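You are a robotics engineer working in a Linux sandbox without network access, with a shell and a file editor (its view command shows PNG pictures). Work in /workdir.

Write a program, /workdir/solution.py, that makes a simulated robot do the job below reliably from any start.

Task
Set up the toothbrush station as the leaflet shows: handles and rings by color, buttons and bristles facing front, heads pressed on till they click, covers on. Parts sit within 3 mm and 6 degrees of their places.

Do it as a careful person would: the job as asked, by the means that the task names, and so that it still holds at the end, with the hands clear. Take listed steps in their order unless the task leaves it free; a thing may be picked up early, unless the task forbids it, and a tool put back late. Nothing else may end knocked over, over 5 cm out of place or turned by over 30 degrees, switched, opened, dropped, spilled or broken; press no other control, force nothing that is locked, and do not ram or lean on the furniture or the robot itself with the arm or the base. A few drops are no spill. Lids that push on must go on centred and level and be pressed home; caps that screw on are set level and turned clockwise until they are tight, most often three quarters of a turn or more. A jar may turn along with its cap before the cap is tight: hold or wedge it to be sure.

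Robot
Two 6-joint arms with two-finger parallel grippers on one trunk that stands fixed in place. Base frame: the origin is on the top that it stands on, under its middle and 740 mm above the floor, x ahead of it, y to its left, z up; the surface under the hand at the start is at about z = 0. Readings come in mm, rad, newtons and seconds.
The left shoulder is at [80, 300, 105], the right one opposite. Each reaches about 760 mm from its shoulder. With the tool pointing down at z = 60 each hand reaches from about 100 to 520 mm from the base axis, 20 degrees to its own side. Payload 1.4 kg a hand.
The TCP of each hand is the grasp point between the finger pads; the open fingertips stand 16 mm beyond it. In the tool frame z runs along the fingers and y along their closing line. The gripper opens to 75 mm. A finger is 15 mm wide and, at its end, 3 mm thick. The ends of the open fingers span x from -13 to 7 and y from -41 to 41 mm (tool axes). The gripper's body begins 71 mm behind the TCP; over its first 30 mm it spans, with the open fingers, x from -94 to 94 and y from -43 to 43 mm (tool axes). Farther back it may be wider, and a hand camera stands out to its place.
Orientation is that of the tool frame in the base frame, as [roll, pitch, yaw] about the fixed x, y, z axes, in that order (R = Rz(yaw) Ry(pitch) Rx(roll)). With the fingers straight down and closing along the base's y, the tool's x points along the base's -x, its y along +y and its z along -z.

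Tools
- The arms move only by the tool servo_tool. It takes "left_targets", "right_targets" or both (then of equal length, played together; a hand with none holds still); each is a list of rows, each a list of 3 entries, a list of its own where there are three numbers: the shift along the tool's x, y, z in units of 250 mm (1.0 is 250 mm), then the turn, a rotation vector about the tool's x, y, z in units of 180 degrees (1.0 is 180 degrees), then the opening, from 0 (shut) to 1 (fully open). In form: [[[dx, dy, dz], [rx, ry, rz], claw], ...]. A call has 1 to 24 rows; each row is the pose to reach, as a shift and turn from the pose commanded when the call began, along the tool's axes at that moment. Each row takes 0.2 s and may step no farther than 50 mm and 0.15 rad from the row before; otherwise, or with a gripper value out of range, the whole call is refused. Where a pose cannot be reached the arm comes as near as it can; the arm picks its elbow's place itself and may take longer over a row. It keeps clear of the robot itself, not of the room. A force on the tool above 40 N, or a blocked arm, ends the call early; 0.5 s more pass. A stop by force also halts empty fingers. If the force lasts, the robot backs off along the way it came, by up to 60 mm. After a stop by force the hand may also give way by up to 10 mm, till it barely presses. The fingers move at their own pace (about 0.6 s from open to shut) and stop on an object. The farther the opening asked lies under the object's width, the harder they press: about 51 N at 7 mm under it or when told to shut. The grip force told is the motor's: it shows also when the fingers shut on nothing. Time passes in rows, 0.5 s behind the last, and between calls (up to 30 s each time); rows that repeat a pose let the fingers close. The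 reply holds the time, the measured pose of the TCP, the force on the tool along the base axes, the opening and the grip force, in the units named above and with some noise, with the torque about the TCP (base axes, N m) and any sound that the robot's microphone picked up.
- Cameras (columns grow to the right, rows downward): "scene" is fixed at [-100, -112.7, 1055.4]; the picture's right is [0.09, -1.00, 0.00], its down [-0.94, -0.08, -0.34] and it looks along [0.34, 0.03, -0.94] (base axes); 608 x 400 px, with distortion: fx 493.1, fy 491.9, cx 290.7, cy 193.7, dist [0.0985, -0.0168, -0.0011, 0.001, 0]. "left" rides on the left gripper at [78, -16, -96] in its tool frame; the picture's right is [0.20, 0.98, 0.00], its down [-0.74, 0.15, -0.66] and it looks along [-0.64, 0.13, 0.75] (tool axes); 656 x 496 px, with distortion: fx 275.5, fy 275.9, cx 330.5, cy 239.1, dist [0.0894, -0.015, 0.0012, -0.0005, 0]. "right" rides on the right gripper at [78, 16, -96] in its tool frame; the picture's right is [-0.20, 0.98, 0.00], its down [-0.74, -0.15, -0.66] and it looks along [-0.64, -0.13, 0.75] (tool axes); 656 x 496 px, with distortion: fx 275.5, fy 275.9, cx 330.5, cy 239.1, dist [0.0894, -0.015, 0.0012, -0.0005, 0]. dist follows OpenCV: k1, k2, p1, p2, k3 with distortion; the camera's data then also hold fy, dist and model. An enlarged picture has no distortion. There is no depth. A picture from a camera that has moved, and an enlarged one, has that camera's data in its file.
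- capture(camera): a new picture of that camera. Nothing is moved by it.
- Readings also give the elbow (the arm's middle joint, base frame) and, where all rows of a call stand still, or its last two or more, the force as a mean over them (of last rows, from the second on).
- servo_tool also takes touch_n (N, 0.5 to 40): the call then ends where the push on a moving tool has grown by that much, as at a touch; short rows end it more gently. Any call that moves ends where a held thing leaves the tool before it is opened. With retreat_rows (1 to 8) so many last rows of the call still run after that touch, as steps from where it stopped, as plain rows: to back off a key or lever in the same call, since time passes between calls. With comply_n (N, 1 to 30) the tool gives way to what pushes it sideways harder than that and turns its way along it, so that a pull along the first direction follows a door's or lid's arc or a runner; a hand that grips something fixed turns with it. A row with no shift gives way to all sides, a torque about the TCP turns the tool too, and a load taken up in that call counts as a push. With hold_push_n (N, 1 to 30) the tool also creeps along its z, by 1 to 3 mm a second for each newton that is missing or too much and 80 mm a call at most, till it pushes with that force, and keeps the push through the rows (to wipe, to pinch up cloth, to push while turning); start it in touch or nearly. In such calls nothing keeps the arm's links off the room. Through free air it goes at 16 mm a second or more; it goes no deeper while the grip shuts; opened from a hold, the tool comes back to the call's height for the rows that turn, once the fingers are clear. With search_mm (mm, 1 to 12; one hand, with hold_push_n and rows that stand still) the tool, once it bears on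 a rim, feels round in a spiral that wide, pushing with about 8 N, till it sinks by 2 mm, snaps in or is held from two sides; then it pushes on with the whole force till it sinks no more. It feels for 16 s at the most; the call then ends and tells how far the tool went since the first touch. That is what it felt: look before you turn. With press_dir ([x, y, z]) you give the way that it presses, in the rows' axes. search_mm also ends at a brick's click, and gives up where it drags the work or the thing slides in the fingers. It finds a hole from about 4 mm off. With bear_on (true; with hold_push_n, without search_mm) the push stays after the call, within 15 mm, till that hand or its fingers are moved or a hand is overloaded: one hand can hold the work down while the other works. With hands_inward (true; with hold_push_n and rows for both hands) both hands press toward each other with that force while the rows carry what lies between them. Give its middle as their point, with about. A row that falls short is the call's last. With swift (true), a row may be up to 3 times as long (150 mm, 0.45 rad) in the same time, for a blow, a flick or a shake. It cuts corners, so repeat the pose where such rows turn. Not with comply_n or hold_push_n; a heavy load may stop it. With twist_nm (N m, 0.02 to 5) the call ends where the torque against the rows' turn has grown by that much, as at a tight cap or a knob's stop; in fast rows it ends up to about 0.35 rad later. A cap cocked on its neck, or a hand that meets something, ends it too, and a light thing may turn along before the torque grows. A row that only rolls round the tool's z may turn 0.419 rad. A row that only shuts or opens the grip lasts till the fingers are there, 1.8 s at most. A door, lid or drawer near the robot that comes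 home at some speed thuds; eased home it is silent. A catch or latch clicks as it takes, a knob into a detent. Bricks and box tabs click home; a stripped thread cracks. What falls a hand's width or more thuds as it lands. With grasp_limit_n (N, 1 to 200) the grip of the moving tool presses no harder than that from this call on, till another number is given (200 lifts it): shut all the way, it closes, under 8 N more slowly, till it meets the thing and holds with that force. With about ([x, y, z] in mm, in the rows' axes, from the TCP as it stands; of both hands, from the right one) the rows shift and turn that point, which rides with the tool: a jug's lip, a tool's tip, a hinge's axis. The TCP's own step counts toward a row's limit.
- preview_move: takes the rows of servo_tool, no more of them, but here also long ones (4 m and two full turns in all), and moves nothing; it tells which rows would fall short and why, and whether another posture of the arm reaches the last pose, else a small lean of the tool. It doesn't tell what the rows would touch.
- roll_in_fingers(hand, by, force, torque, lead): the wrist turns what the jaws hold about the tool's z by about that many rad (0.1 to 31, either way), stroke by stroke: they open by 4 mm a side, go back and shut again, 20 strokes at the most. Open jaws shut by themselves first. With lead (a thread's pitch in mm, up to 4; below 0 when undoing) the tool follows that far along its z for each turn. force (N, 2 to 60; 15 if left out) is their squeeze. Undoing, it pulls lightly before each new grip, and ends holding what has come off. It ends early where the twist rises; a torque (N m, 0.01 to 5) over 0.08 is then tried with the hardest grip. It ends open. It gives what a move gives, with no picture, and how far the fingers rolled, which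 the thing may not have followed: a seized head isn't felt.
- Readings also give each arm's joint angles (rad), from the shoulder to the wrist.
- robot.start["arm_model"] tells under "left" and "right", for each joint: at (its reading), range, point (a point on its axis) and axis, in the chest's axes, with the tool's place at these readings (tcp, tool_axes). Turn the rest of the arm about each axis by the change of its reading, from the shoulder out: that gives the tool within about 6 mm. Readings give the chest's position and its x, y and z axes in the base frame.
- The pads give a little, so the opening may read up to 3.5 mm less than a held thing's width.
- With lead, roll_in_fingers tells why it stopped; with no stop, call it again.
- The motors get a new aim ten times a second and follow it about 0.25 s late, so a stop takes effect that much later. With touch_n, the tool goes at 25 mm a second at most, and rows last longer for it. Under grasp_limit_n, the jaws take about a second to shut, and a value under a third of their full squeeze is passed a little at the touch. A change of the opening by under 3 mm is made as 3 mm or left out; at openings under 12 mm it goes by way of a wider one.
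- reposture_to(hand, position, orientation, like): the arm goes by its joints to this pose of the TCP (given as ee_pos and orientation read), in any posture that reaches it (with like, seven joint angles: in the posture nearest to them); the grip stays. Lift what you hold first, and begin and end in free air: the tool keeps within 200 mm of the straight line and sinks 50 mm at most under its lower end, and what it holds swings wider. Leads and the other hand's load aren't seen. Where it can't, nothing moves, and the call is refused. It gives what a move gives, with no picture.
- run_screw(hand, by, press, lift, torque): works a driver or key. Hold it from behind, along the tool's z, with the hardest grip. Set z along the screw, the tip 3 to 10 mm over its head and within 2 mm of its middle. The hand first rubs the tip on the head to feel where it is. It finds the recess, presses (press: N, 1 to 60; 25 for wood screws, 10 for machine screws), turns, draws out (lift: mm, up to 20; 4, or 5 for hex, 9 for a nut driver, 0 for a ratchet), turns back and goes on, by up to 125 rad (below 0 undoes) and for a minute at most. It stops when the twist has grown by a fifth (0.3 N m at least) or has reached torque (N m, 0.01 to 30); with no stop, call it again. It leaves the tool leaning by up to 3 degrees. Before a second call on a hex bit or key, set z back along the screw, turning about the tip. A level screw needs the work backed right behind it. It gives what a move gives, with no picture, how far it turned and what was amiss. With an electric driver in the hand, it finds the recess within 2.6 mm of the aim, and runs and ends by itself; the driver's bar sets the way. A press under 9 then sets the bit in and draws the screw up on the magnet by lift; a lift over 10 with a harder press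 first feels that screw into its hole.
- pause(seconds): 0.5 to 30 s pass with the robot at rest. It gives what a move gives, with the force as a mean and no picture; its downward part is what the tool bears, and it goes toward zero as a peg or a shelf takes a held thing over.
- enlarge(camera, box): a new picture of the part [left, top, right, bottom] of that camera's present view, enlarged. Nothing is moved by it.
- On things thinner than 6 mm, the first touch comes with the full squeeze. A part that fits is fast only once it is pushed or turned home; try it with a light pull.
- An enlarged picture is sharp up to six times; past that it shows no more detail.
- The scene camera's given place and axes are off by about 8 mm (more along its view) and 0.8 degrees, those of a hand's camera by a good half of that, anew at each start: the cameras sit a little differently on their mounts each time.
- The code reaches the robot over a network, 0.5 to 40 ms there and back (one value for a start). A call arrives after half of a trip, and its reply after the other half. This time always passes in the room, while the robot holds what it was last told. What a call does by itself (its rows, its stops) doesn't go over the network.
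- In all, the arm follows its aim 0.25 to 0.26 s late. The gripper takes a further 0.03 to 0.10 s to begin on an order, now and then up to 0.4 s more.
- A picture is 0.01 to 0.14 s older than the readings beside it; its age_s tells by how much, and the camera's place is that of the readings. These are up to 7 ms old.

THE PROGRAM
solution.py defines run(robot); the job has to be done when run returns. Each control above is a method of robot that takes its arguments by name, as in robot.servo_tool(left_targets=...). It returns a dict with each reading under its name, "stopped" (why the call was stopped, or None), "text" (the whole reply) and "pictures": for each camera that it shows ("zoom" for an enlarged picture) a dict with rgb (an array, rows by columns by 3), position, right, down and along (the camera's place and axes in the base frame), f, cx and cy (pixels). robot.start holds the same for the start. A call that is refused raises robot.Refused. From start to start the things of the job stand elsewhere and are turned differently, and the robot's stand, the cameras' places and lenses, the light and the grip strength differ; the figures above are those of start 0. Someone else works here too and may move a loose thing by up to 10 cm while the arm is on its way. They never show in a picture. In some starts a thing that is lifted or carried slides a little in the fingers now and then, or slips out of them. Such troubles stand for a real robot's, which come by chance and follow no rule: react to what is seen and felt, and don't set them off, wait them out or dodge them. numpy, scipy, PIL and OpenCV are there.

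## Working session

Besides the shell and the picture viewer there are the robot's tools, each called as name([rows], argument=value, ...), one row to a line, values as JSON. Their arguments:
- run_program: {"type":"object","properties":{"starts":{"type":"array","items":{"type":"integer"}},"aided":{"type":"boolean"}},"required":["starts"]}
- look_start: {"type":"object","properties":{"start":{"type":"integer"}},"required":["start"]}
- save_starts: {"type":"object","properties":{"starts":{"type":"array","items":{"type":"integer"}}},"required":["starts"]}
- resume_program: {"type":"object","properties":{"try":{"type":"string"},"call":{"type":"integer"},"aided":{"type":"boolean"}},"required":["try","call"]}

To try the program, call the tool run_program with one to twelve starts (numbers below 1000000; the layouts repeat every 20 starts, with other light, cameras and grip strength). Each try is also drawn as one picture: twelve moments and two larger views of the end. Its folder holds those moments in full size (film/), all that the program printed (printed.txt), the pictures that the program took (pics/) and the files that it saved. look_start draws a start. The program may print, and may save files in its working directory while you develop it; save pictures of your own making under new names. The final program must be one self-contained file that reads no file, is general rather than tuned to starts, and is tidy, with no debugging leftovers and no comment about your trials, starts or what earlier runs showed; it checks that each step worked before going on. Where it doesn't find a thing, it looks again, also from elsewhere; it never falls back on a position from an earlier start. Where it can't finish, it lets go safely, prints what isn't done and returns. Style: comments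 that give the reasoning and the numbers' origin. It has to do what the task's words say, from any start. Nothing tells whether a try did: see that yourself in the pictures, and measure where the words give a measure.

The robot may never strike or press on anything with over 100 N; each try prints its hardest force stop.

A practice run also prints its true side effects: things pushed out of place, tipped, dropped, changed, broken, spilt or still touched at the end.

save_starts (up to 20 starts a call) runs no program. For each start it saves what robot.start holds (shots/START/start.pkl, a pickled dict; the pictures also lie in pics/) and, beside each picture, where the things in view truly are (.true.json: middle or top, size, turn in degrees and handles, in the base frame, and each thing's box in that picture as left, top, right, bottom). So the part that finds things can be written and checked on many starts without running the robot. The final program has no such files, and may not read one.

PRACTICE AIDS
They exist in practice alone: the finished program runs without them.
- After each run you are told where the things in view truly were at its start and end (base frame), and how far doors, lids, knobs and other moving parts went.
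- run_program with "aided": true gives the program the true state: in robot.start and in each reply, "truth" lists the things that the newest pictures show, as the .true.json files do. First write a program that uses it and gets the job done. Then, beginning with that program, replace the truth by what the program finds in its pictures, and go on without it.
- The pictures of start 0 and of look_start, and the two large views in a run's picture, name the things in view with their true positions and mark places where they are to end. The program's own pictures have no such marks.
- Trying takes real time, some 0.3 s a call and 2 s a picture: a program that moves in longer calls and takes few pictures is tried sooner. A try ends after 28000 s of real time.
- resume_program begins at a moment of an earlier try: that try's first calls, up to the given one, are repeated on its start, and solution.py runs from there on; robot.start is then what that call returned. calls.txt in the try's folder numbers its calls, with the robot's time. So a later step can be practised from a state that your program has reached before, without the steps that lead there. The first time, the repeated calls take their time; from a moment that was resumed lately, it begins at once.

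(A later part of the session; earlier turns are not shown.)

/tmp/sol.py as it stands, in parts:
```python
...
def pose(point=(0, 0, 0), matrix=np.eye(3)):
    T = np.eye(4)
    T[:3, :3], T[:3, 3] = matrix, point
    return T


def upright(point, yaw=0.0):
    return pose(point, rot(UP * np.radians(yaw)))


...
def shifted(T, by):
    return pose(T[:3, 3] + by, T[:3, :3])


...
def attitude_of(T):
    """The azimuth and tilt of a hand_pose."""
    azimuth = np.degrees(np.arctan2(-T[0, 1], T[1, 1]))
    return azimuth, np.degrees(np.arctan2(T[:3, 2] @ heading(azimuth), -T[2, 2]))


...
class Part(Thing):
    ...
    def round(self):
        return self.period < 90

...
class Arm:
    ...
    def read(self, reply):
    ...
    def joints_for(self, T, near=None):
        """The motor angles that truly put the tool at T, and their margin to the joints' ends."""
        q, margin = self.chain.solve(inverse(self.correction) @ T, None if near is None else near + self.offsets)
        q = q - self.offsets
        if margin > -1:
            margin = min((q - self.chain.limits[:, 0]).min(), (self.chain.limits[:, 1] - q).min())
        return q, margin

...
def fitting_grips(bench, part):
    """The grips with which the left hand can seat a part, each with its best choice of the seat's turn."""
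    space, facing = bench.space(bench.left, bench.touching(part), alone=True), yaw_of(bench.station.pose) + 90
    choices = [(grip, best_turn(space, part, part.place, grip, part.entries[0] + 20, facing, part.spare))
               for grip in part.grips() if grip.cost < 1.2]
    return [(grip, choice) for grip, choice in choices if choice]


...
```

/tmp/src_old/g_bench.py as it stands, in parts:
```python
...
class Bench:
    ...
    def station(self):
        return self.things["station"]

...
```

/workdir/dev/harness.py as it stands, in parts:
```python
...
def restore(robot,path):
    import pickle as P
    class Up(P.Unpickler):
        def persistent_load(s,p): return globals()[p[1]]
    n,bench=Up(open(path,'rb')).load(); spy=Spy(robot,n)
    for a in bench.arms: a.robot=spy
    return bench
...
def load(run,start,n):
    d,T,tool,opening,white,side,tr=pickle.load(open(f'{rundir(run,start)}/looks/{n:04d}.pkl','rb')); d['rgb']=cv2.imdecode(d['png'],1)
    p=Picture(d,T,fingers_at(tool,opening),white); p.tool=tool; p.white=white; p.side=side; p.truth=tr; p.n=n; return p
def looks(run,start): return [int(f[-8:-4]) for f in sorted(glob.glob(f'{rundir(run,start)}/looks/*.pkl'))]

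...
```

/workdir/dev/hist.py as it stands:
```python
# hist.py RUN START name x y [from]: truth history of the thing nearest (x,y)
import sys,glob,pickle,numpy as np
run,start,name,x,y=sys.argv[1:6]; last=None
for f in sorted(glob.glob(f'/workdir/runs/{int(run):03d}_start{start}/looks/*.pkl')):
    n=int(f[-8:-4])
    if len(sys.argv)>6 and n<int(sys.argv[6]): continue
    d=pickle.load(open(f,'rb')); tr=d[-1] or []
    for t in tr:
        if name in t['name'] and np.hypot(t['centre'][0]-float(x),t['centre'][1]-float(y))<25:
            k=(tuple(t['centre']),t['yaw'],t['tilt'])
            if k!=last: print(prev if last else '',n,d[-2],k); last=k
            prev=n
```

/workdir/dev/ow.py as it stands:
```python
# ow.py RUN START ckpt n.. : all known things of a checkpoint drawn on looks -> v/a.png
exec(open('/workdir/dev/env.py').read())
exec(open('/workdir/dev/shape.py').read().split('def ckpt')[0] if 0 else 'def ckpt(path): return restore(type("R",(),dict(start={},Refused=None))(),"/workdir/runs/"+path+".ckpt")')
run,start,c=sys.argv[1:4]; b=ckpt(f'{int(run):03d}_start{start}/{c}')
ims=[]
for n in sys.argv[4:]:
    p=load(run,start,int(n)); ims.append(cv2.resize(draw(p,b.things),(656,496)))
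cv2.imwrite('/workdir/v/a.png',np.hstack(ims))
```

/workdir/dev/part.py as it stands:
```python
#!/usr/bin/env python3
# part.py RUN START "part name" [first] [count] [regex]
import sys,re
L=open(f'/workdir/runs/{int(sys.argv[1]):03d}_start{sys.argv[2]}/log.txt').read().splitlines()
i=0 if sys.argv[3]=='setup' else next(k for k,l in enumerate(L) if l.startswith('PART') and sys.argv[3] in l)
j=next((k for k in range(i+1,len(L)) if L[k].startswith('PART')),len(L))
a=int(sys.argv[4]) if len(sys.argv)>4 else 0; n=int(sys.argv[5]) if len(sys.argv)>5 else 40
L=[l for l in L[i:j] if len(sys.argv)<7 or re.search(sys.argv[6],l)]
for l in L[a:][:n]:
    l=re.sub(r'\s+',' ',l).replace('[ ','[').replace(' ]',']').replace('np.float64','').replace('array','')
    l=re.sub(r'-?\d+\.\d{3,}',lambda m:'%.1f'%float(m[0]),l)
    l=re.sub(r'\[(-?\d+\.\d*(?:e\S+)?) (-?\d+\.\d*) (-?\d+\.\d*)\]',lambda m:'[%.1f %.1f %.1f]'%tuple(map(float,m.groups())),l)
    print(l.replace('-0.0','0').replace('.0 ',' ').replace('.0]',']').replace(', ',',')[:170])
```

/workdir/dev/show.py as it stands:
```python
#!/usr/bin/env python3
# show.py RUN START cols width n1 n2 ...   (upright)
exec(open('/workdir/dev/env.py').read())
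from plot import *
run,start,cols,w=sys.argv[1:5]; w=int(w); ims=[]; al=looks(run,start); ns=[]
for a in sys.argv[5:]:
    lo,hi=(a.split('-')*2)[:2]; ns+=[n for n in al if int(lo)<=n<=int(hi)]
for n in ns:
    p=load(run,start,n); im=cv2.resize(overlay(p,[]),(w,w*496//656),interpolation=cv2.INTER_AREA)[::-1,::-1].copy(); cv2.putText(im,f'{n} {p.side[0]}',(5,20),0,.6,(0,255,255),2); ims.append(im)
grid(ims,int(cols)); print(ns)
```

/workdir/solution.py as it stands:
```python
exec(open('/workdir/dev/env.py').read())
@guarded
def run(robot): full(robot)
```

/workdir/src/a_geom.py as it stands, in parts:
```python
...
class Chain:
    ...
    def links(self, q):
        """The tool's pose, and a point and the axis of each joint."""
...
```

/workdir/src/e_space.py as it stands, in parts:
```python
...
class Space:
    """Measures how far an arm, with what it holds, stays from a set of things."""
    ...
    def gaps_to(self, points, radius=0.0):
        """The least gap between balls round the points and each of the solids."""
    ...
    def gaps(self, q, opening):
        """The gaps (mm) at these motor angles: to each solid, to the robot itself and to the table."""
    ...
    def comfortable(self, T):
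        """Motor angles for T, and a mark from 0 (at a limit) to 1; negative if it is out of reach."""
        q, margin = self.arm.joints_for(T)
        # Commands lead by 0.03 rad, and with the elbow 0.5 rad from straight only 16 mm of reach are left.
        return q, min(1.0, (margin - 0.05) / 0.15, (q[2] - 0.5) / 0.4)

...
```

```bash
cd /workdir; python3 dev/part.py 33 28 "green ring" 0 14; cat > /tmp/t4.py <<'E'
exec(open('/workdir/dev/env.py').read())
def ckpt(path): return restore(type("R",(),dict(start={},Refused=None))(),"/workdir/runs/"+path+".ckpt")
np.set_printoptions(precision=2,suppress=True,linewidth=200)
b=ckpt('033_start28/p6f'); part=b.rings[2]
print(b.station.pose[:3,3],b.tray.pose[:3,3],part.pose[:3,3],np.degrees(b.left.offsets))
for p in b.parts: print(p.name,p.pose[:3,3].round(),p.seated,p.lost)
grips=fitting_grips(b,part); print([round(attitude_of(g.pose)[1]) for g,_ in grips])
space=b.space(b.left,[part],alone=True)
for g in part.grips()[::2]:
    row=[]
    for az in range(-120,121,15):
        T=upright(part.pose[:3,3],az-90)@g.pose
        r=[space.comfortable(x) for x in (T,shifted(T,45*UP))]
        m=min(x[1] for x in r)
        if m<=0: row.append('   .  '); continue
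        gs=np.minimum(*[space.gaps(x[0],31.5) for x in r]); i=gs.argmin()-len(gs)
        row.append('%3d%-3s'%(gs.min(),{-1:'t',-2:'c',-3:'o'}.get(i,'s')))
    print('%4d'%round(attitude_of(g.pose)[1]),''.join(row))
E
python3 /tmp/t4.py
```

```text
PART green ring
 TROUBLE the green ring can't be gripped where it stands 353
 round 6 of 6 [0.8 -1.7 5.9] [-0.8 -0.2 0.4] [] 1.3 357
 scan green ring [271.67 304.66] 1 (([273.56,305.76,4.81]),-84) 358
 round 7 of 7 [-0.1 0.1 -0.1] [-0.1 -0.1 0] [] 0.4 359
 TROUBLE the green ring can't be gripped where it stands 359
 round 7 of 7 [1.9 -0.9 6.2] [-0.7 -0.3 0.3] [] 0.5 361
 scan green ring [273.35 305.59] 1 (([274.05,305.96,4.78]),-83) 362
 round 7 of 7 [0 0.1 -0.3] [-0.1 -0.1 -0.1] [] 0.3 363
 TROUBLE the green ring can't be gripped where it stands 363
 round 6 of 6 [0.7 -1.3 6.2] [-0.5 -0.1 0.1] [] 0.3 365
 scan green ring [273.93 305.73] 1 (([273.69,306.22,5.12]),-78) 366
 round 7 of 7 [0 0.1 0.1] [-0.1 -0.1 -0.1] [] 0.3 367
 TROUBLE the green ring can't be gripped where it stands 367
[214.3   -9.82   0.  ] [405.94 199.02   0.35] [275.05 305.67   4.84] [-1.15  0.22  0.51 -0.27  0.98  2.44]
blue handle [311. -47.  12.] True False
pink handle [246. -48.  12.] True False
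green handle [182. -47.  11.] True False
orange handle [119. -47.  12.] True False
blue ring [310. -46. 124.] True False
pink ring [247. -48. 124.] True False
green ring [275. 306.   5.] False True
orange ring [120. -46. 124.] True False
head of the blue brush [346. 169.   3.] False True
head of the pink brush [344. 289.   4.] False False
head of the green brush [347. 108.   2.] False False
head of the orange brush [345. 229.   3.] False False
cover of the blue brush [228. 225.   5.] False False
cover of the pink brush [230. 164.   4.] False False
cover of the green brush [232. 104.   3.] False False
cover of the orange brush [227. 286.   5.] False False
drip insert [ 254. -420.    4.] False False
tumbler [ 348. -487.    3.] False False
toothpaste [ 355. -354.    0.] False False
floss [ 351. -419.    2.] False False
[14, 18, 22, 26, 30, 34, 38, 42, 46]
 -26  -3s   -1s    2s    0s   -1s   -1s   -2s   -2s   -2s   -4s  -34s  -57s  -70s  -70s  -65s  -70s  -70s  
 -18  -3s    0s    3s    0s   -2s   -1s   -2s   -1s   -1s   -1s  -29s  -50s  -56s  -57s  -51s  -57s  -57s  
 -10  -7s   -7s   -7s   -5s   -1s   -1s   -1s   -1s    0s   -1s  -23s  -39s  -48s  -48s  -39s  -47s  -49s  
  -2 -22s  -22s  -22s  -21s  -15s   -2s   -1s   -1s   -2s    0s  -16s  -31s  -37s  -36s  -27s  -35s  -38s  
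   6    .  -38s  -38s  -36s  -30s  -10s   -1s   -1s    0s   -1s  -10s  -22s  -27s  -24s  -14s  -23s  -27s  
  14    .  -55s  -54s  -50s  -43s  -21s   -1s   -1s    0s   -1s   -3s  -12s  -14s  -11s    0s   -9s     .  
  22    .     .  -70s  -68s  -53s  -26s   -4s   -1s    0s   -1s   -2s   -2s   -1s   -1s    0s   -1s     .  
  30    .     .  -74s  -70s  -55s  -35s  -11s   -1s   -4o   -1s   -1s   -1s    0s    0s    2s     .     .  
  38    .     .     .  -72s  -62s  -44s  -18s  -10o  -13o   -6o   -1s   -2s    0s    1s    3s     .     .  
  46    .     .     .  -74s  -62s  -44s  -17s  -16o  -19o  -12o   -7c   -7c   -7c   -7c     .     .     .  
```

```bash
cd /workdir; python3 dev/hist.py 33 28 "green name ring" 274 298 2>&1 | head; python3 dev/ow.py 33 28 p6f 359 357; python3 - <<'E'
import json,glob
for f in glob.glob('/workdir/shots/8/**/*scene*.true.json',recursive=True):
    for t in json.load(open(f)) if isinstance(json.load(open(f)),list) else json.load(open(f))['things']:
        print(t['name'],t.get('centre'),t.get('yaw'),t.get('size'))
E
```

```text
 3 right ((274.0, 298.0, 9.0), -157.0, 0)
toothbrush station [293.0, -147.0, 18.0] -76.0 [270.0, 140.0, 36.0]
drip insert [239.0, -423.0, 12.0] -94.0 [175.0, 59.0, 16.0]
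rinsing tumbler [332.0, -495.0, 40.0] -94.0 [48.0, 48.0, 72.0]
travel toothpaste [340.0, -359.0, 47.0] -94.0 [39.0, 28.0, 86.0]
floss pot [336.0, -425.0, 21.0] -94.0 [38.0, 38.0, 34.0]
blue brush handle [403.0, 160.0, 74.0] -90.0 [26.0, 26.0, 139.0]
blue name ring [282.0, 220.0, 9.0] -90.0 [22.0, 21.0, 9.0]
bristle cover [225.0, 280.0, 19.0] -90.0 [20.0, 23.0, 30.0]
pink brush handle [403.0, 280.0, 74.0] -90.0 [26.0, 26.0, 139.0]
pink name ring [282.0, 100.0, 9.0] -90.0 [22.0, 21.0, 9.0]
bristle cover [225.0, 220.0, 19.0] -90.0 [20.0, 23.0, 30.0]
green brush handle [403.0, 100.0, 74.0] -90.0 [26.0, 26.0, 139.0]
green name ring [274.0, 298.0, 9.0] -157.0 [22.0, 21.0, 9.0]
bristle cover [225.0, 160.0, 19.0] -90.0 [20.0, 23.0, 30.0]
orange brush handle [403.0, 220.0, 74.0] -90.0 [26.0, 26.0, 139.0]
orange name ring [269.0, 174.0, 9.0] -172.0 [22.0, 21.0, 9.0]
```

View /workdir/v/a.png

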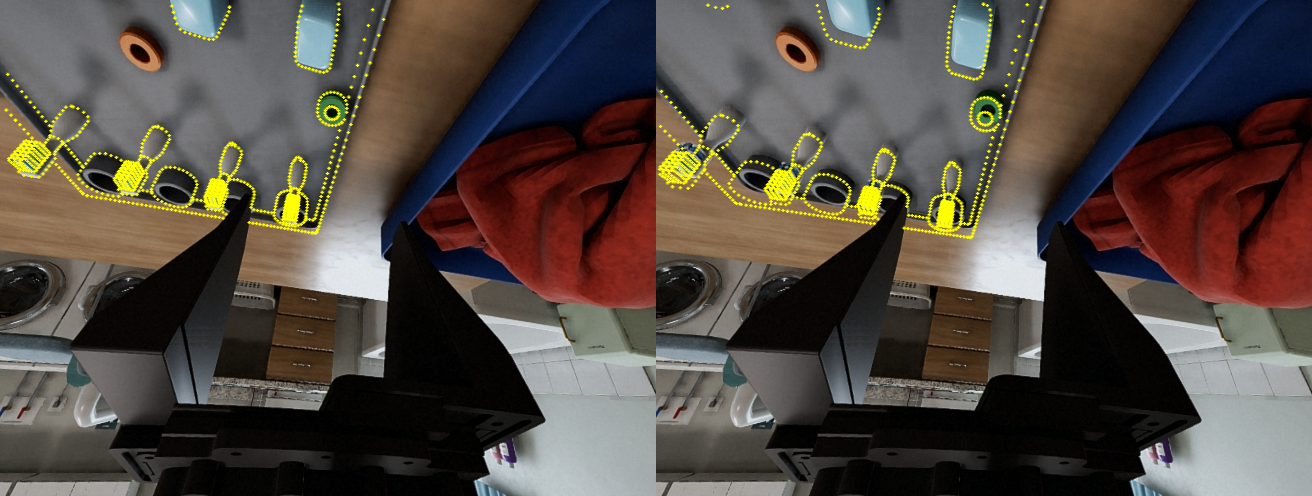

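```bash
cd /workdir; python3 dev/part.py 33 2 "cover of the orange" 0 40; grep -n "inspect\|measure" runs/033_start2/log.txt | tail -22 | cut -c1-200; python3 - <<'E'
exec(open('/workdir/dev/env.py').read())
last=None
for n in looks(33,2):
    if n<840: continue
    dd,T,tool,op,w,side,tr=pickle.load(open(f'/workdir/runs/033_start2/looks/{n:04d}.pkl','rb'))
    for t in tr or []:
        if 'cover' in t['name'] and t['centre'][0]<150 and t['centre'][2]>150:
            cur=(t['centre'],t['yaw'],t['tilt'])
            if cur!=last: print(n,side,round(op,1),cur)
            last=cur
E
```

```text
PART cover of the orange brush
 restage left cover of the orange brush 6.6 ((90.0),(30.0)) [303 138.6 4] -120.0
 round 1 of 1 [4.2 1.3 2.8] [0 0 0] [] 0.4 867
 examine cover of the orange brush [205.4 132.6 3.2] -142.3 0.3 moved [0 0 -0.1] [0.2 -0.2 -0.1] 0.99 False 868
 examine cover of the orange brush [204.6 132.2 3.3] -142.4 0.3 moved [-0.8 -0.4 0.1] [0 0 0] 1 False 872
 gripped 18.9 [-0.1 0.9 0.7] ((-52.3),(29.5)) 34
 examine cover of the orange brush [205.1 130.9 47.4] -142.6 0.8 moved [1.1 -0.8 0.2] [-0.8 -0.1 0.1] 0.98 False 876
 round 0 of 0 [0 0 0] [0 0 0] [] 0 878
 examine cover of the orange brush [304.4 139 50.4] -120.6 0.9 moved [-0.4 0.2 0.1] [0.4 1.1 -0.3] 1 False 879
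 plan 3.83 ((90.0),(38.0)) ((-91.4),(37.1))
 round 1 of 1 [-0.9 -0.2 3.8] [0 0 0] [] 0.1 887
 examine cover of the orange brush [303.9 138.6 4.7] -118.4 0.4 moved [-0.2 0.1 0.8] [0.3 -0.1 1.2] 1 False 888
 examine cover of the orange brush [302.8 138.4 3.9] -118.4 0.4 moved [-1.1 -0.2 -0.8] [0 0.1 0] 1 False 891
 gripped 19 [-0.5 -0.4 0.2] ((-28.4),(38.1)) 38
 examine cover of the orange brush [303.5 139.3 46.6] -117.7 0.4 moved [-0.1 0.4 0.3] [-0.3 0.7 0.6] 1 False 895
 post ((0.23),([99.51,-271.11,227.3]),((28.0),(56.0)))
 round 9 of 11 [-4.7 3 -2.3] [-0.3 0.1 0.4] [] 0 897
 watch [0.7 0.9 -0.4] 0.75 898
 round 5 of 5 [-2.9 2.2 -1.9] [0.1 -0.5 0.6] [] 0 900
 examine cover of the orange brush [111 -138.6 220.9] 179.5 1.1 moved [0.2 -0.8 -0.2] [-0.8 0 0.2] 0.86 False 901
 measure [2.2 -4.5 49.2] [0.6 0.4 0.9] moved [0 0.1 0] [0.6 2.6 1.2] [-1.2 -1.6 0.9] [0 0 0] [[0.87,0.8],[0.9,0.77]] 902
 measure [-0.2 -0.6 29.6] [-0.6 0.5 -0.3] moved [0.1 0 0.2] [0.5 1.1 -0.1] [-1 -1.1 0.5] [0 0 0] [[0.87,0.94],[0.9,0.85]] 906
 measure [0 -0.4 30.2] [-0.7 0.3 0] moved [-0.1 0 0.1] [0.1 0.5 0.1] [-0.5 -0.5 0.5] [0 0 0] [[0.83,0.94],[0.92,0.89]] 911
 thread 26.5 0 0 [1.1 14.6] [1.1 -3.6 3.3]
 press 6 [-1 2.1 -0.3] [-0.1 -2.7 8.7] 19 False
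 measure [-0.7 0.9 1] [0 -0.1 0.4] moved [0.2 -0.2 -0.9] [0.1 -0.9 -0.5] [0.1 1 0.7] [0 0 0] [[0.96,0.97],[0.87,0.89]] 917
 askew -0.1
 measure [-0.6 0.8 0.6] [-0.2 0.5 0.3] moved [-0.1 1.3 -0.6] [-0.2 -1 0.4] [0.2 -1.1 0.3] [0 0 0] [[1.0,0.99],[0.86,0.88]] 922
DONE cover of the orange brush None
 TRUTH [('station',214,-112,18,179,0),('cover',119,-146,188,-2,0),('handle',118,-149,82,179,0),('ring',118,-148,129,-132,0)]
CHECKPOINT p15 call 923 clock None {'servo_tool': (524,2126),'capture': (79,122),'enlarge': (319,428),'reposture_to': (1,2)} cpu 173
646:  measure [-1.5  -3.06 33.59] [ 0.32  0.44 -0.38] moved [-0.   0.1  0.2] [-0.1 -0.3  0.2] [-0.4  0.  -0.4] [0. 0. 0.] [[0.97, 0.89], [0.94, 0.9]] 1219
647:  measure [ 0.32 -0.54 14.44] [ 0.13 -0.19 -0.15] moved [ 0.1 -0.1 -0.3] [ 0.2 -0.7 -0.5] [ 0.6  0.3 -0.4] [-0.  0.  0.] [[0.97, 0.98], [0.96, 0.76]] 1224
650:  measure [ 0.27 -1.19  0.08] [-0.11 -0.2  -0.06] moved [-0.1  0.1  0.3] [ 1.   0.2 -0. ] [-0.2 -0.3 -0.1] [-0.  0.  0.] [[0.94, 0.92], [0.91, 0.82]] 1230
652:  measure [ 0.34 -0.96 -0.01] [-0.33 -0.22  0.28] moved [ 0.   0.1 -0.2] [-1.3  0.2 -0.3] [-0.   0.  -0.2] [ 0. -0.  0.] [[0.98, 1.0], [0.92, 0.8]] 1235
656:PART inspect
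658:  measure [ 0.27 -0.61 -0.09] [-1.39 -0.24  4.32] moved [ 0.1 -1.  -0.8] [-1.4  1.3 -0.1] [ 0. -0.  0.] [[0.91], [0.93]] 1242
659:  inspect cover of the blue brush [ 0.7 -0.1] 2.1 True
660:  measure [-0.24  0.06 -0.07] [-1.61 -0.65 -0.23] moved [-0.2 -1.1 -1. ] [1.7 1.1 0.2] [-0. -0.  0.] [[0.95], [0.93]] 1243
661:  inspect cover of the pink brush [ 0.2 -0.1] -1.4 True
662:  measure [-0.35  1.28 -0.28] [-0.71  0.26  1.28] moved [-0.7 -1.1 -0.9] [-1.   0.1  0.7] [0. 0. 0.] [[1.0], [0.92]] 1244
663:  inspect cover of the green brush [ 1.3 -0.3] 0.0 True
664:  measure [-0.76  1.66 -0.83] [-1.04  0.3  -1.46] moved [-1.1 -0.1 -1.4] [ 0.9 -0.1 -0.4] [0. 0. 0.] [[0.66], [0.77]] 1245
665:  inspect cover of the orange brush [ 1.8 -0.8] -1.8 True
667:  measure [ 0.22 -0.06 -0.25] [0.34 0.04 0.16] moved [-0.8  0.3 -0.3] [-0.9  0.5 -0. ] [0. 0. 0.] [[0.97], [0.86]] 1248
668:  inspect drip insert [ 0.2 -0.3] 0.2 True
669:  measure [ 0.79  0.21 -0.58] [-0.15  0.1  -1.16] moved [-1.1  1.1 -0. ] [ 0.7 -0.9 -0.8] [ 0. -0.  0.] [[0.94], [0.98]] 1249
670:  inspect tumbler [ 0.8 -0.6] 0.0 True
671:  measure [ 0.97 -0.64 -0.75] [0.53 0.21 0.02] moved [-1.   0.2 -0.1] [-0.6  0.6  0.6] [ 0. -0. -0.] [[0.82], [0.94]] 1250
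672:  inspect toothpaste [ 1.2 -0.8] -0.0 True
673:  measure [ 0.39 -2.04  1.25] [-0.45 -0.28 -0.02] moved [-0.9  0.8  0.6] [-0.2  0.6  0.6] [ 0. -0. -0.] [[0.97], [0.97]] 1251
674:  inspect floss [2.1 1.2] 0.0 True
675:CHECKPOINT inspect call 1251 clock None {'servo_tool': (729, 2974), 'capture': (107, 152), 'enlarge': (414, 535), 'reposture_to': (1, 2)} cpu 243
900 left 19.0 ([116.0, -140.0, 237.0], -1.0, 1)
901 left 19.0 ([116.0, -141.0, 237.0], -1.0, 1)
906 left 19.0 ([118.0, -145.0, 217.0], -3.0, 2)
911 left 19.0 ([118.0, -145.0, 218.0], -2.0, 1)
917 left 19.0 ([119.0, -148.0, 189.0], -2.0, 0)
922 left 27.9 ([119.0, -146.0, 188.0], -2.0, 0)
939 right 20.5 ([119.0, -145.0, 188.0], -4.0, 0)
950 left 32.0 ([119.0, -144.0, 188.0], -11.0, 0)
996 left 20.4 ([119.0, -145.0, 188.0], -11.0, 0)
```

```bash
cd /workdir; python3 dev/part.py 33 2 "drip insert" 0 16;  cat > /tmp/t5.py <<'E'
exec(open('/workdir/dev/env.py').read())
def ckpt(path): return restore(type("R",(),dict(start={},Refused=None))(),"/workdir/runs/"+path+".ckpt")
np.set_printoptions(precision=1,suppress=True,linewidth=200)
b=ckpt('033_start2/p15')
for n in looks(33,2):
    if 922<=n<=960:
        p=load(33,2,n); arm=b.right if p.side=='right' else b.left
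        arm.correction=np.eye(4)
        q,_=arm.joints_for(p.tool); tool,J,ax=arm.links(q)
        sp=Space(arm,b.covers)
        sp.ENOUGH=100
        print(n,p.side,p.tool[:3,3],np.round(attitude_of(p.tool)),'elbow',J[2],'wrist',J[3],'upper',sp.gaps_to(np.linspace(J[1],J[2],20)),'fore',sp.gaps_to(np.linspace(J[2],J[3],20)))
E
python3 /tmp/t5.py; sed -n 95,148p src/a_geom.py
```

```text
PART drip insert
 restage right drip insert 6.5 ((90.0),(34.0)) [281 116.6 4] -90.0
 round 4 of 4 [-0.3 -2.7 1.8] [0.9 -0.3 -0.2] [] 2 927
 examine drip insert [230.7 -560.9 6.9] -82.4 1.2 moved [0.2 -0.2 -0.3] [-0.5 0.2 -0.5] 0.95 False 928
 examine drip insert [230.3 -560.1 7.3] -82.4 1.4 moved [-0.3 0.8 0.4] [0 0.5 0.1] 0.87 False 931
 gripped 20.5 [0.1 0.2 -0.1] ((7.1),(33.8)) 39.6
 examine drip insert [229.6 -555.5 44.6] -82.3 1.4 moved [0.1 0.1 0.4] [0.1 0.1 -0.1] 0.9 False 936
 round 0 of 0 [0 0 0] [0 0 0] [] 0 939
 examine drip insert [281 118.7 52.3] -90.4 1 moved [-0.1 0.1 -0.1] [0.3 0.1 -0.2] 0.9 False 940
 plan 3.52 ((90.0),(38.0)) ((-91.1),(38.0))
 round 1 of 1 [-2.9 1.8 3.6] [-0.5 -0.1 0] [] 0.3 950
 examine drip insert [281.9 121 4.1] -90.1 0.3 moved [-0.1 0.1 0.2] [0.1 -0.1 0.1] 0.96 False 951
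 examine drip insert [280.8 120.6 4.1] -89.7 0.6 moved [-1.1 -0.4 -0.1] [0.1 0.4 0.4] 0.98 False 955
 gripped 20.5 [0.6 -0.3 0.6] ((0.2),(37.9)) 39.6
 examine drip insert [278.8 123.3 45.9] -89.5 1.5 moved [-0.6 0.6 0] [-0.1 0.6 0.4] 0.93 False 959
 post ((1.23),([61.97,-167.1 ,183.31]),((68.5),(44.0)))
922 left [ 116.8 -119.8  256.4] [-92.  39.] elbow [ 73.2 221.7 362.2] wrist [111.2  -2.8 470.6] upper [100 100 100 100] fore [100 100 100 100]
923 right [  95.  -268.2  228.3] [29. 56.] elbow [-163.  -375.5  171.8] wrist [ -61.7 -341.2  400.4] upper [100 100 100 100] fore [100 100 100 100]
927 right [ 221.9 -540.1   77.2] [ 7. 34.] elbow [  63.4 -308.   368.6] wrist [ 160.6 -533.9  312.5] upper [100 100 100 100] fore [100 100 100 100]
928 right [ 221.3 -543.8   79.2] [ 7. 34.] elbow [  65.5 -313.4  368.8] wrist [ 159.7 -541.   314.3] upper [100 100 100 100] fore [100 100 100 100]
931 right [ 222.8 -542.    47.1] [ 8. 34.] elbow [  67.6 -317.8  368.9] wrist [ 160.6 -535.7  282. ] upper [100 100 100 100] fore [100 100 100 100]
936 right [ 220.9 -536.5   68.9] [ 7. 34.] elbow [  65.3 -312.3  368.8] wrist [ 161.9 -536.4  304.8] upper [100 100 100 100] fore [100 100 100 100]
939 right [274.6 138.3  76.7] [-1. 35.] elbow [ 124.3 -121.2  306.8] wrist [209.5 116.2 310. ] upper [100 100  74  39] fore [100 100 100 100]
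940 right [274.6 138.3  76.7] [-1. 35.] elbow [ 124.3 -121.2  306.8] wrist [209.5 116.2 310. ] upper [100 100  74  39] fore [100 100 100 100]
950 left [275.9 139.2  74.5] [-0. 38.] elbow [ 17.3 346.1 355.5] wrist [183.9 165.9 297.5] upper [100 100 100 100] fore [100 100 100 100]
951 left [272.8 141.6  77.9] [-0. 38.] elbow [ 12.8 351.  353.3] wrist [180.1 169.8 300.6] upper [100 100 100 100] fore [100 100 100 100]
955 left [275.9 141.5  42.1] [ 0. 38.] elbow [ 25.  337.4 359.1] wrist [184.8 166.  265.7] upper [100 100 100 100] fore [100 100 100 100]
959 left [271.8 143.2  69.4] [ 0. 38.] elbow [ 16.6 347.2 355.1] wrist [182.1 167.1 293.7] upper [100 100 100 100] fore [100 100 100 100]

class Chain:
    """An arm's six moving joints, from robot.start["arm_model"]."""
    MOVING = [0, 1, 3, 4, 5, 6]

    def __init__(self, model, chest):
        self.home = np.array(model["at"])[self.MOVING]
        self.limits = np.array(model["range"])[self.MOVING]
        self.points = np.array(model["point"])[self.MOVING] + chest
        self.axes = unit(np.array(model["axis"], float)[self.MOVING])
        self.tool = pose(np.array(model["tcp"]) + chest,
                         Rotation.from_matrix(np.array(model["tool_axes"]).T).as_matrix())
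        self.base = self.points[0] * [1, 1, 0]

    def links(self, q):
        """The tool's pose, and a point and the axis of each joint."""
        R, t = np.eye(3), np.zeros(3)
        points, axes = np.empty((6, 3)), np.empty((6, 3))
        for j in range(6):
            points[j], axes[j] = R @ self.points[j] + t, R @ self.axes[j]
            turn = rot(axes[j] * (q[j] - self.home[j]))
            R, t = turn @ R, turn @ (t - points[j]) + points[j]
        return pose(t, R) @ self.tool, points, axes

    def forward(self, q):
        return self.links(q)[0]

    def guess(self, T):
        """Joint angles near those of T: the shoulder faces it and the wrist rolls to its azimuth."""
        facing = np.arctan2(T[1, 3] - self.base[1], T[0, 3] - self.base[0])
        roll = np.radians(wrap(attitude_of(T)[0] - np.degrees(facing)))
        return self.home + [facing * self.axes[0, 2], 0, 0.3, -0.3, 0, roll * self.axes[5, 2]]

    def solve(self, T, q=None):
        """The joint angles for T and how far (rad) they stay inside their ranges, -1 if out of reach."""
        q = self.guess(T) if q is None else q.copy()
        for _ in range(25):
            now, points, axes = self.links(q)
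            # 200 mm, about the hand's length, makes turns comparable with shifts.
            error = np.r_[T[:3, 3] - now[:3, 3], 200 * cv2.Rodrigues(T[:3, :3] @ now[:3, :3].T)[0].ravel()]
            if np.abs(error).max() < 0.02:
                return q, min((q - self.limits[:, 0]).min(), (self.limits[:, 1] - q).min())
            J = np.hstack([np.cross(axes, now[:3, 3] - points), 200 * axes]).T
            step = np.linalg.solve(J.T @ J + 10 * np.eye(6), J.T @ error)
            q += step * min(1.0, 0.5 / np.abs(step).max())
        return q, -1.0


class Trouble(Exception):
    """A step can't go on as planned."""


class Lost(Trouble):
    """A part has to be looked for."""
```

```bash
cd /workdir; ls runs/033_start2 | grep -v ckpt; du -sh runs/033_start2/*/; sed -n 1,6p runs/033_start2/calls.txt | cut -c1-700; ls runs/033_start2/pics | head -8; ls runs/033_start2/pics | wc -l; cat dev/job.py; cat dev/env.py; cat dev/build.py
```

```text
calls.txt
film
film.png
log.txt
looks
pics
printed.txt
solution.py
3.8M	runs/033_start2/film/
221M	runs/033_start2/looks/
215M	runs/033_start2/pics/
1 1.8 s servo_tool
2 4.6 s servo_tool
3 4.6 s capture
4 7.8 s servo_tool
5 7.9 s capture
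6 11.3 s servo_tool
000_left.json
000_left.png
000_right.json
000_right.png
000_scene.json
000_scene.png
003_right.json
003_right.png
1048
def report(bench,part):
    """truth of a part against its carrier (aided runs)"""
    seen=getattr(bench.left.robot,'seen',None)
    if seen:
        near=[t for t in seen if np.linalg.norm(np.array(t['centre'][:2])-part.pose[:2,3])<30 or 'station' in t['name']]
        log('  TRUTH',[(t['name'].split()[-1],*[round(v) for v in t['centre']],round(t['yaw']),t['tilt']) for t in near])
_fit_part,_set_up,_run,_inspect=fit_part,set_up,run,inspect
def fit_part(bench,part):
    log('PART',part.name); why=_fit_part(bench,part); log('DONE' if why is None else 'FAILED',part.name,why)
    if part.pose is not None: report(bench,part)
    checkpoint(bench,'p%d'%bench.parts.index(part)+('' if why is None else 'f'))
    return why
def set_up(bench):
    if bench.station.pose is None: _set_up(bench); checkpoint(bench,'setup')
def inspect(bench):
    log('PART inspect'); _inspect(bench); checkpoint(bench,'inspect')
def full(robot,path=None):
    """the real run(), from the start or from a checkpoint"""
    global Bench
    if path:
        bench=restore(robot,path); refresh(bench); spy=bench.left.robot; cls=Bench
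        def again(robot):
            global Bench
            Bench=cls; return bench
        Bench=again
    else: spy=Spy(robot)
    _run(spy); log('END',spy.n,spy.last.get('clock'))
def refresh(bench):
    """take over the present class constants and shapes"""
    fresh=[Handle(c,bench.station) for c in COLOURS]; ins=Insert(bench.station)
    fresh=fresh+[Ring(h) for h in fresh]+[Head(h) for h in fresh]+[Cover(Head(h)) for h in fresh]+[ins,Tumbler(ins),Paste(ins),Floss(ins)]
    for old,new in zip(bench.parts,fresh):
        if not hasattr(old,'lost'): old.lost=old.pose is None
        for k,v in vars(new).items():
            if k not in ('pose','carrier','seat','seated','lost'): setattr(old,k,v)
    bench.tray.pieces=TRAY; bench.station.pieces=STATION
    for t in (bench.tray,bench.station): t.height=36
    for a in bench.arms:
        if not hasattr(a,'shunned'): a.shunned=[]; a.correction=np.eye(4)
    bench.steps=[bench.handles,bench.rings,bench.heads,bench.covers]+[[p] for p in bench.sundries]
# loads the sources into the caller's globals:  exec(open('/workdir/dev/env.py').read())
import sys,time,pickle,glob,os
sys.path.insert(0,'/workdir/dev')
for _f in sorted(glob.glob('/workdir/src/*.py')): exec(compile(open(_f).read(),_f,'exec'))
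np.set_printoptions(precision=2,suppress=True,linewidth=200)
def log(*a):
    with open('log.txt','a') as f: print(*a,file=f)
def truth(reply,name):
    return [t for t in reply['truth'] if name in t['name']]
def draw(pic,things,scale=1.0,color=(0,255,255),im=None):
    if im is None: im=(np.clip(pic.levels[0][...,::-1],0,1)*255).astype(np.uint8).copy()
    for t in things:
        for p in t.pieces:
            X,_=pic.outline(t,p,things)
            if len(X):
                for u in pic.project(X): cv2.circle(im,(int(u[0]*8),int(u[1]*8)),8,color,-1,16,3)
    return im if scale==1 else cv2.resize(im,None,fx=scale,fy=scale,interpolation=cv2.INTER_AREA)
exec(open('/workdir/dev/harness.py').read())
def overlay(pic,things,others=(),reach=1.0):
    im=(np.clip(pic.levels[0][...,::-1],0,1)**0.7*255).astype(np.uint8).copy()
    for t in things:
        for p in t.pieces:
            if not p.paint: continue
            X,N=pic.outline(t,p,list(things)+list(others))
            if len(X):
                f,w=pic.edges(X,N,p.paint,reach,t.on_top(X))
                for u,v,k in zip(pic.project(X),f,w):
                    good=k>0.5 and np.linalg.norm(u-v)<1+0.3*pic.focal[0]/np.linalg.norm(X[0]-pic.eye)
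                    cv2.circle(im,(int(u[0]*8),int(u[1]*8)),10,(0,255,0) if good else (0,255,255) if k>0.5 else (0,0,255),-1,16,3)
    return im
def profile(pic,T,hs,r0,span=4,px=12):
    """rectified picture of the plane through the axis facing the camera (x right, h up)"""
    away=unit((T[:3,3]-pic.eye)-T[:3,2]*((T[:3,3]-pic.eye)@T[:3,2])); side=np.cross(away,T[:3,2])
    xs=np.arange(-r0-span,r0+span,1/px); H=np.arange(hs[1],hs[0],-1/px)
    P=T[:3,3]+xs[None,:,None]*side+H[:,None,None]*T[:3,2]
    im=(np.clip(pic.sample(pic.project(P))[...,::-1],0,1)**0.7*255).astype(np.uint8).copy()
    for h in range(int(np.ceil(hs[0])),int(hs[1])+1):
        y=int((hs[1]-h)*px); cv2.line(im,(0,y),(10 if h%5 else 22,y),(0,255,255),1)
        if h%5==0: cv2.putText(im,str(h),(24,y+4),0,.4,(0,255,255))
    for x in range(-int(r0+span),int(r0+span)+1):
        u=int((x+r0+span)*px); cv2.line(im,(u,0),(u,8 if x%5 else 18),(0,255,255),1)
    return im
exec(open('/workdir/dev/shape.py').read())
exec(open('/workdir/dev/job.py').read())
# src/*.py -> a self-contained file (default solution.py)
import glob,sys,re,ast
text=''.join(open(f).read() for f in sorted(glob.glob('/workdir/src/*.py')))
lines=[l for l in text.splitlines() if not re.match(r'\s*log\(',l) and not l.rstrip().endswith('# LOG')]
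text='\n'.join(lines)+'\n'; tree=ast.parse(text)
open(sys.argv[1] if len(sys.argv)>1 else '/workdir/solution.py','w').write(text)
# lint: long lines, names assigned and never read, undefined globals
import builtins,symtable
print(len(lines),'lines;','too long:',[i+1 for i,l in enumerate(lines) if len(l)>124])
loads=[n.id for n in ast.walk(tree) if isinstance(n,ast.Name) and isinstance(n.ctx,ast.Load)]+[n.attr for n in ast.walk(tree) if isinstance(n,ast.Attribute) and isinstance(n.ctx,ast.Load)]
for f in ast.walk(tree):
    if isinstance(f,(ast.FunctionDef,ast.ClassDef)) and f.name not in loads and not f.name.startswith('__') and f.name!='run': print('unused def',f.name)
    if isinstance(f,ast.FunctionDef):
        rd={n.id for n in ast.walk(f) if isinstance(n,ast.Name) and isinstance(n.ctx,ast.Load)}
        wr={n.id for n in ast.walk(f) if isinstance(n,ast.Name) and isinstance(n.ctx,ast.Store)}|{a.arg for a in f.args.args}
        if wr-rd-{'_','self'}: print('unused in',f.name,wr-rd-{'_','self'})
top=symtable.symtable(text,'s','exec'); known={s.get_name() for s in top.get_symbols() if s.is_assigned() or s.is_imported() or s.is_namespace()}
print('unused globals',[k for k in known if k not in loads and k!='run'])
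def walk(t):
    for s in t.get_symbols():
        if s.is_global() and s.get_name() not in known and not hasattr(builtins,s.get_name()): print('undefined',s.get_name(),t.get_name())
    for c in t.get_children(): walk(c)
walk(top)
```

```bash
cd /workdir; grep -H "slipped" runs/02[6-9]_*/log.txt runs/03*/log.txt | cut -c1-120; python3 dev/part.py 33 11 "blue handle" 0 30 | cut -c1-150
```

```text
runs/029_start6/log.txt:  TROUBLE the drip insert slipped out of the fingers 709
runs/029_start8/log.txt:  TROUBLE the green ring slipped out of the fingers 1122
runs/033_start2/log.txt:  TROUBLE the tumbler slipped out of the fingers 1018
runs/033_start32/log.txt:  TROUBLE the drip insert slipped out of the fingers 855
PART blue handle
 plan 3.38 ((90.0),(42.0)) ((-94.9),(42.0))
 round 4 of 4 [-7 -3.4 3.4] [-1.2 -0.7 -0.3] [] 2.6 95
 examine blue handle [352.8 154 4.3] -93.5 0.4 moved [-4 0.4 1.3] [0.1 0.1 1] 0.91 False 96
 examine blue handle [354.7 152.4 4.3] -92.7 0.6 moved [1.9 -1.6 0] [-0.2 0.4 0.8] 0.8 True 99
 gripped 25 [-1 -0.1 -0.5] ((-2.6),(42.3)) 43.9
 examine blue handle [354.9 152.4 42.2] -92.6 0.8 moved [1.6 -0.4 -0.4] [-0.9 -1.8 0] 0.56 True 103
 post ((1.8),([271.48,-235.26,129.16]),((40.3),(56.0)))
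 round 1 of 1 [1 1.3 0.6] [0.1 0 0.1] [] 0 106
 watch [0.6 0.4 -0.2] 0.94 107
 round 1 of 1 [-6.7 -2.2 0] [0.3 0.2 0] [([0.,0.,0.])] 0 110
 examine blue handle [327 -132.9 26.5] 177.7 8.8 moved [2.8 11.3 -25.9] [4.2 -1.2 0] 0.52 True 111
 measure [-1.9 -41.7 15.2] [-12.7 0.7 2.5] moved [0.3 -0.1 0] [-0.3 -1.6 -0.4] [0 0 -0.6] [[0.52,0.71],[0.87,0.92]] 112
 measure [-1.9 -41.1 21.2] [-13.4 0.6 2.6] moved [-4.4 0.1 -3.2] [-0.2 -1.4 -0.2] [0.1 0.2 -0.7] [[0.49,0.77],[0.87,0.92]] 112
 measure [-1.7 -41.2 22.2] [-13.8 0.6 3.2] moved [-5.7 -0.2 -3.5] [-0.3 -1.6 -0.4] [-0.3 -0.2 -0.5] [[0.51,0.82],[0.88,0.93]] 112
 measure [-3.2 -37.5 14.5] [-9.8 1.4 2.5] moved [0.8 -0.1 -0.5] [-0.3 -1.4 -0.3] [0 0 0] [[0.49],[0.88]] 112
 measure [-3 -36.5 19.2] [-9.6 1.4 2.5] moved [-2.3 -0.2 -4.1] [-0.4 -1.5 -0.4] [0 0 0] [[0.45],[0.88]] 112
 press 5 [-3.5 -11.5 8] [-1.3 5.6 3.9] 23.4 False
 measure [-4.7 -12.4 8.7] [-1.1 0 1.3] moved [0.4 0 0.4] [0.6 1.1 0.2] [-0.1 -0.1 -0.4] [[0.38,0.35],[0.88,0.9]] 117
 measure [-3.2 -43.4 6.1] [-17.7 -0.7 1.6] moved [6.5 -0.2 4.3] [0.7 0.7 -0.2] [-0.6 -0.7 0] [[0.66,0.45],[0.91,0.9]] 117
 measure [-4.2 -48.2 7.5] [-21.4 0 2.7] moved [5.6 0.1 8.1] [0.9 2 0.8] [-0.2 -0.1 -0.4] [[0.93,0.9],[0.94,0.91]] 117
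 round 2 of 2 [1 1.5 -0.5] [0.1 0 0.1] [] 0.4 119
 watch [0.5 0.1 -0.1] 0.96 120
 round 0 of 0 [0 0 0] [0 0 0] [] 0 122
 examine blue handle [315.8 -165.6 43.8] 175.2 2.2 moved [-0.1 1.3 -0.1] [0.4 0.1 0.1] 0.89 False 123
 measure [5.4 -3.3 31.7] [-1.5 -1.7 0.1] moved [0.1 -0.1 -0.1] [-0.6 0.8 0] [-0.1 0.1 -0.1] [[0.89,0.18],[nan,0.83]] 124
 measure [13.8 -2.7 30.8] [-3.2 -2.1 -0.2] moved [0.5 0 -0.2] [-8.5 -2.8 -0.7] [0 0.2 -0.2] [[0.92,0.91],[nan,0.86]] 124
 measure [0.9 0.4 25] [0.3 0.1 -0.2] moved [-0.1 0.1 0.2] [-0.9 -0.1 0.6] [0.2 0 -0.6] [[0.99,0.98],[nan,0.89]] 130
 measure [0.1 0.8 27.7] [0.5 0.4 0] moved [0 0 0] [-0.4 -0.3 0.1] [0.1 0.1 -0.2] [[0.98,0.99],[nan,0.9]] 134
 thread 24 0 0 [0.4 22.] [0.9 -0.7 -0.1]
```

save_starts(starts=[40,41,42,43,44,45,46,47,48,49,50,51,52,53,54,55,56,57,58,59])

```text
shots/40: start.pkl, pics/000_scene.true.json, pics/000_right.true.json, pics/000_left.true.json
shots/41: start.pkl, pics/000_scene.true.json, pics/000_right.true.json, pics/000_left.true.json
shots/42: start.pkl, pics/000_scene.true.json, pics/000_right.true.json, pics/000_left.true.json
shots/43: start.pkl, pics/000_scene.true.json, pics/000_right.true.json, pics/000_left.true.json
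shots/44: start.pkl, pics/000_scene.true.json, pics/000_right.true.json, pics/000_left.true.json
shots/45: start.pkl, pics/000_scene.true.json, pics/000_right.true.json, pics/000_left.true.json
shots/46: start.pkl, pics/000_scene.true.json, pics/000_right.true.json, pics/000_left.true.json
shots/47: start.pkl, pics/000_scene.true.json, pics/000_right.true.json, pics/000_left.true.json
shots/48: start.pkl, pics/000_scene.true.json, pics/000_right.true.json, pics/000_left.true.json
shots/49: start.pkl, pics/000_scene.true.json, pics/000_right.true.json, pics/000_left.true.json
shots/50: start.pkl, pics/000_scene.true.json, pics/000_right.true.json, pics/000_left.true.json
shots/51: start.pkl, pics/000_scene.true.json, pics/000_right.true.json, pics/000_left.true.json
shots/52: start.pkl, pics/000_scene.true.json, pics/000_right.true.json, pics/000_left.true.json
shots/53: start.pkl, pics/000_scene.true.json, pics/000_right.true.json, pics/000_left.true.json
shots/54: start.pkl, pics/000_scene.true.json, pics/000_right.true.json, pics/000_left.true.json
shots/55: start.pkl, pics/000_scene.true.json, pics/000_right.true.json, pics/000_left.true.json
shots/56: start.pkl, pics/000_scene.true.json, pics/000_right.true.json, pics/000_left.true.json
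shots/57: start.pkl, pics/000_scene.true.json, pics/000_right.true.json, pics/000_left.true.json
shots/58: start.pkl, pics/000_scene.true.json, pics/000_right.true.json, pics/000_left.true.json
shots/59: start.pkl, pics/000_scene.true.json, pics/000_right.true.json, pics/000_left.true.json
```

```bash
cd /workdir; python3 - <<'E'
exec(open('/workdir/dev/env.py').read())
for n in looks(33,11):
    if 96<=n<=124:
        dd,T,tool,op,w,side,tr=pickle.load(open(f'/workdir/runs/033_start11/looks/{n:04d}.pkl','rb'))
        for t in tr or []:
            if t['name']=='blue brush handle': print(n,side,round(op,1),tool[:3,3],t['centre'],t['yaw'],t['tilt'])
E
python3 dev/show.py 33 11 3 520 99 103 110 111 113 117; grep -n "STOP" runs/033_start11/log.txt | head
```

```text
96 left 36.0 [345.16 154.77 172.71] [353.0, 160.0, 74.0] -90.0 0
99 left 43.9 [348.08 152.45  98.17] [353.0, 160.0, 74.0] -90.0 0
103 left 23.6 [351.61 152.89 122.69] [352.0, 160.0, 74.0] -88.0 1
106 right 75.1 [ 270.11 -235.78  129.63] [352.0, 160.0, 75.0] -88.0 1
107 right 75.1 [ 271.22 -234.64  130.22] [352.0, 160.0, 75.0] -88.0 1
110 left 23.6 [ 329.11 -145.07  132.71] [324.0, -125.0, 87.0] -179.0 14
111 left 23.6 [ 322.89 -147.79  132.8 ] [324.0, -125.0, 87.0] -179.0 14
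112 left 23.6 [ 322.89 -147.79  132.8 ] [324.0, -125.0, 87.0] -179.0 15
113 right 75.1 [ 271.83 -234.23  129.89] [324.0, -125.0, 87.0] -179.0 15
117 left 23.4 [ 324.66 -158.85  128.79] [327.0, -130.0, 85.0] 180.0 21
118 right 75.1 [ 271.73 -234.08  129.32] [327.0, -130.0, 85.0] 180.0 21
119 right 75.1 [ 270.11 -235.78  129.63] [327.0, -130.0, 85.0] 180.0 21
120 right 75.1 [ 271.16 -234.49  128.94] [327.0, -130.0, 85.0] 180.0 21
122 left 23.4 [ 319.17 -162.88  159.66] [310.0, -155.0, 113.0] 176.0 4
123 left 23.4 [ 319.17 -162.88  159.66] [309.0, -155.0, 113.0] 176.0 4
124 left 23.4 [ 319.17 -162.88  159.66] [309.0, -155.0, 113.0] 176.0 4
[99, 103, 110, 111, 113, 117]
```

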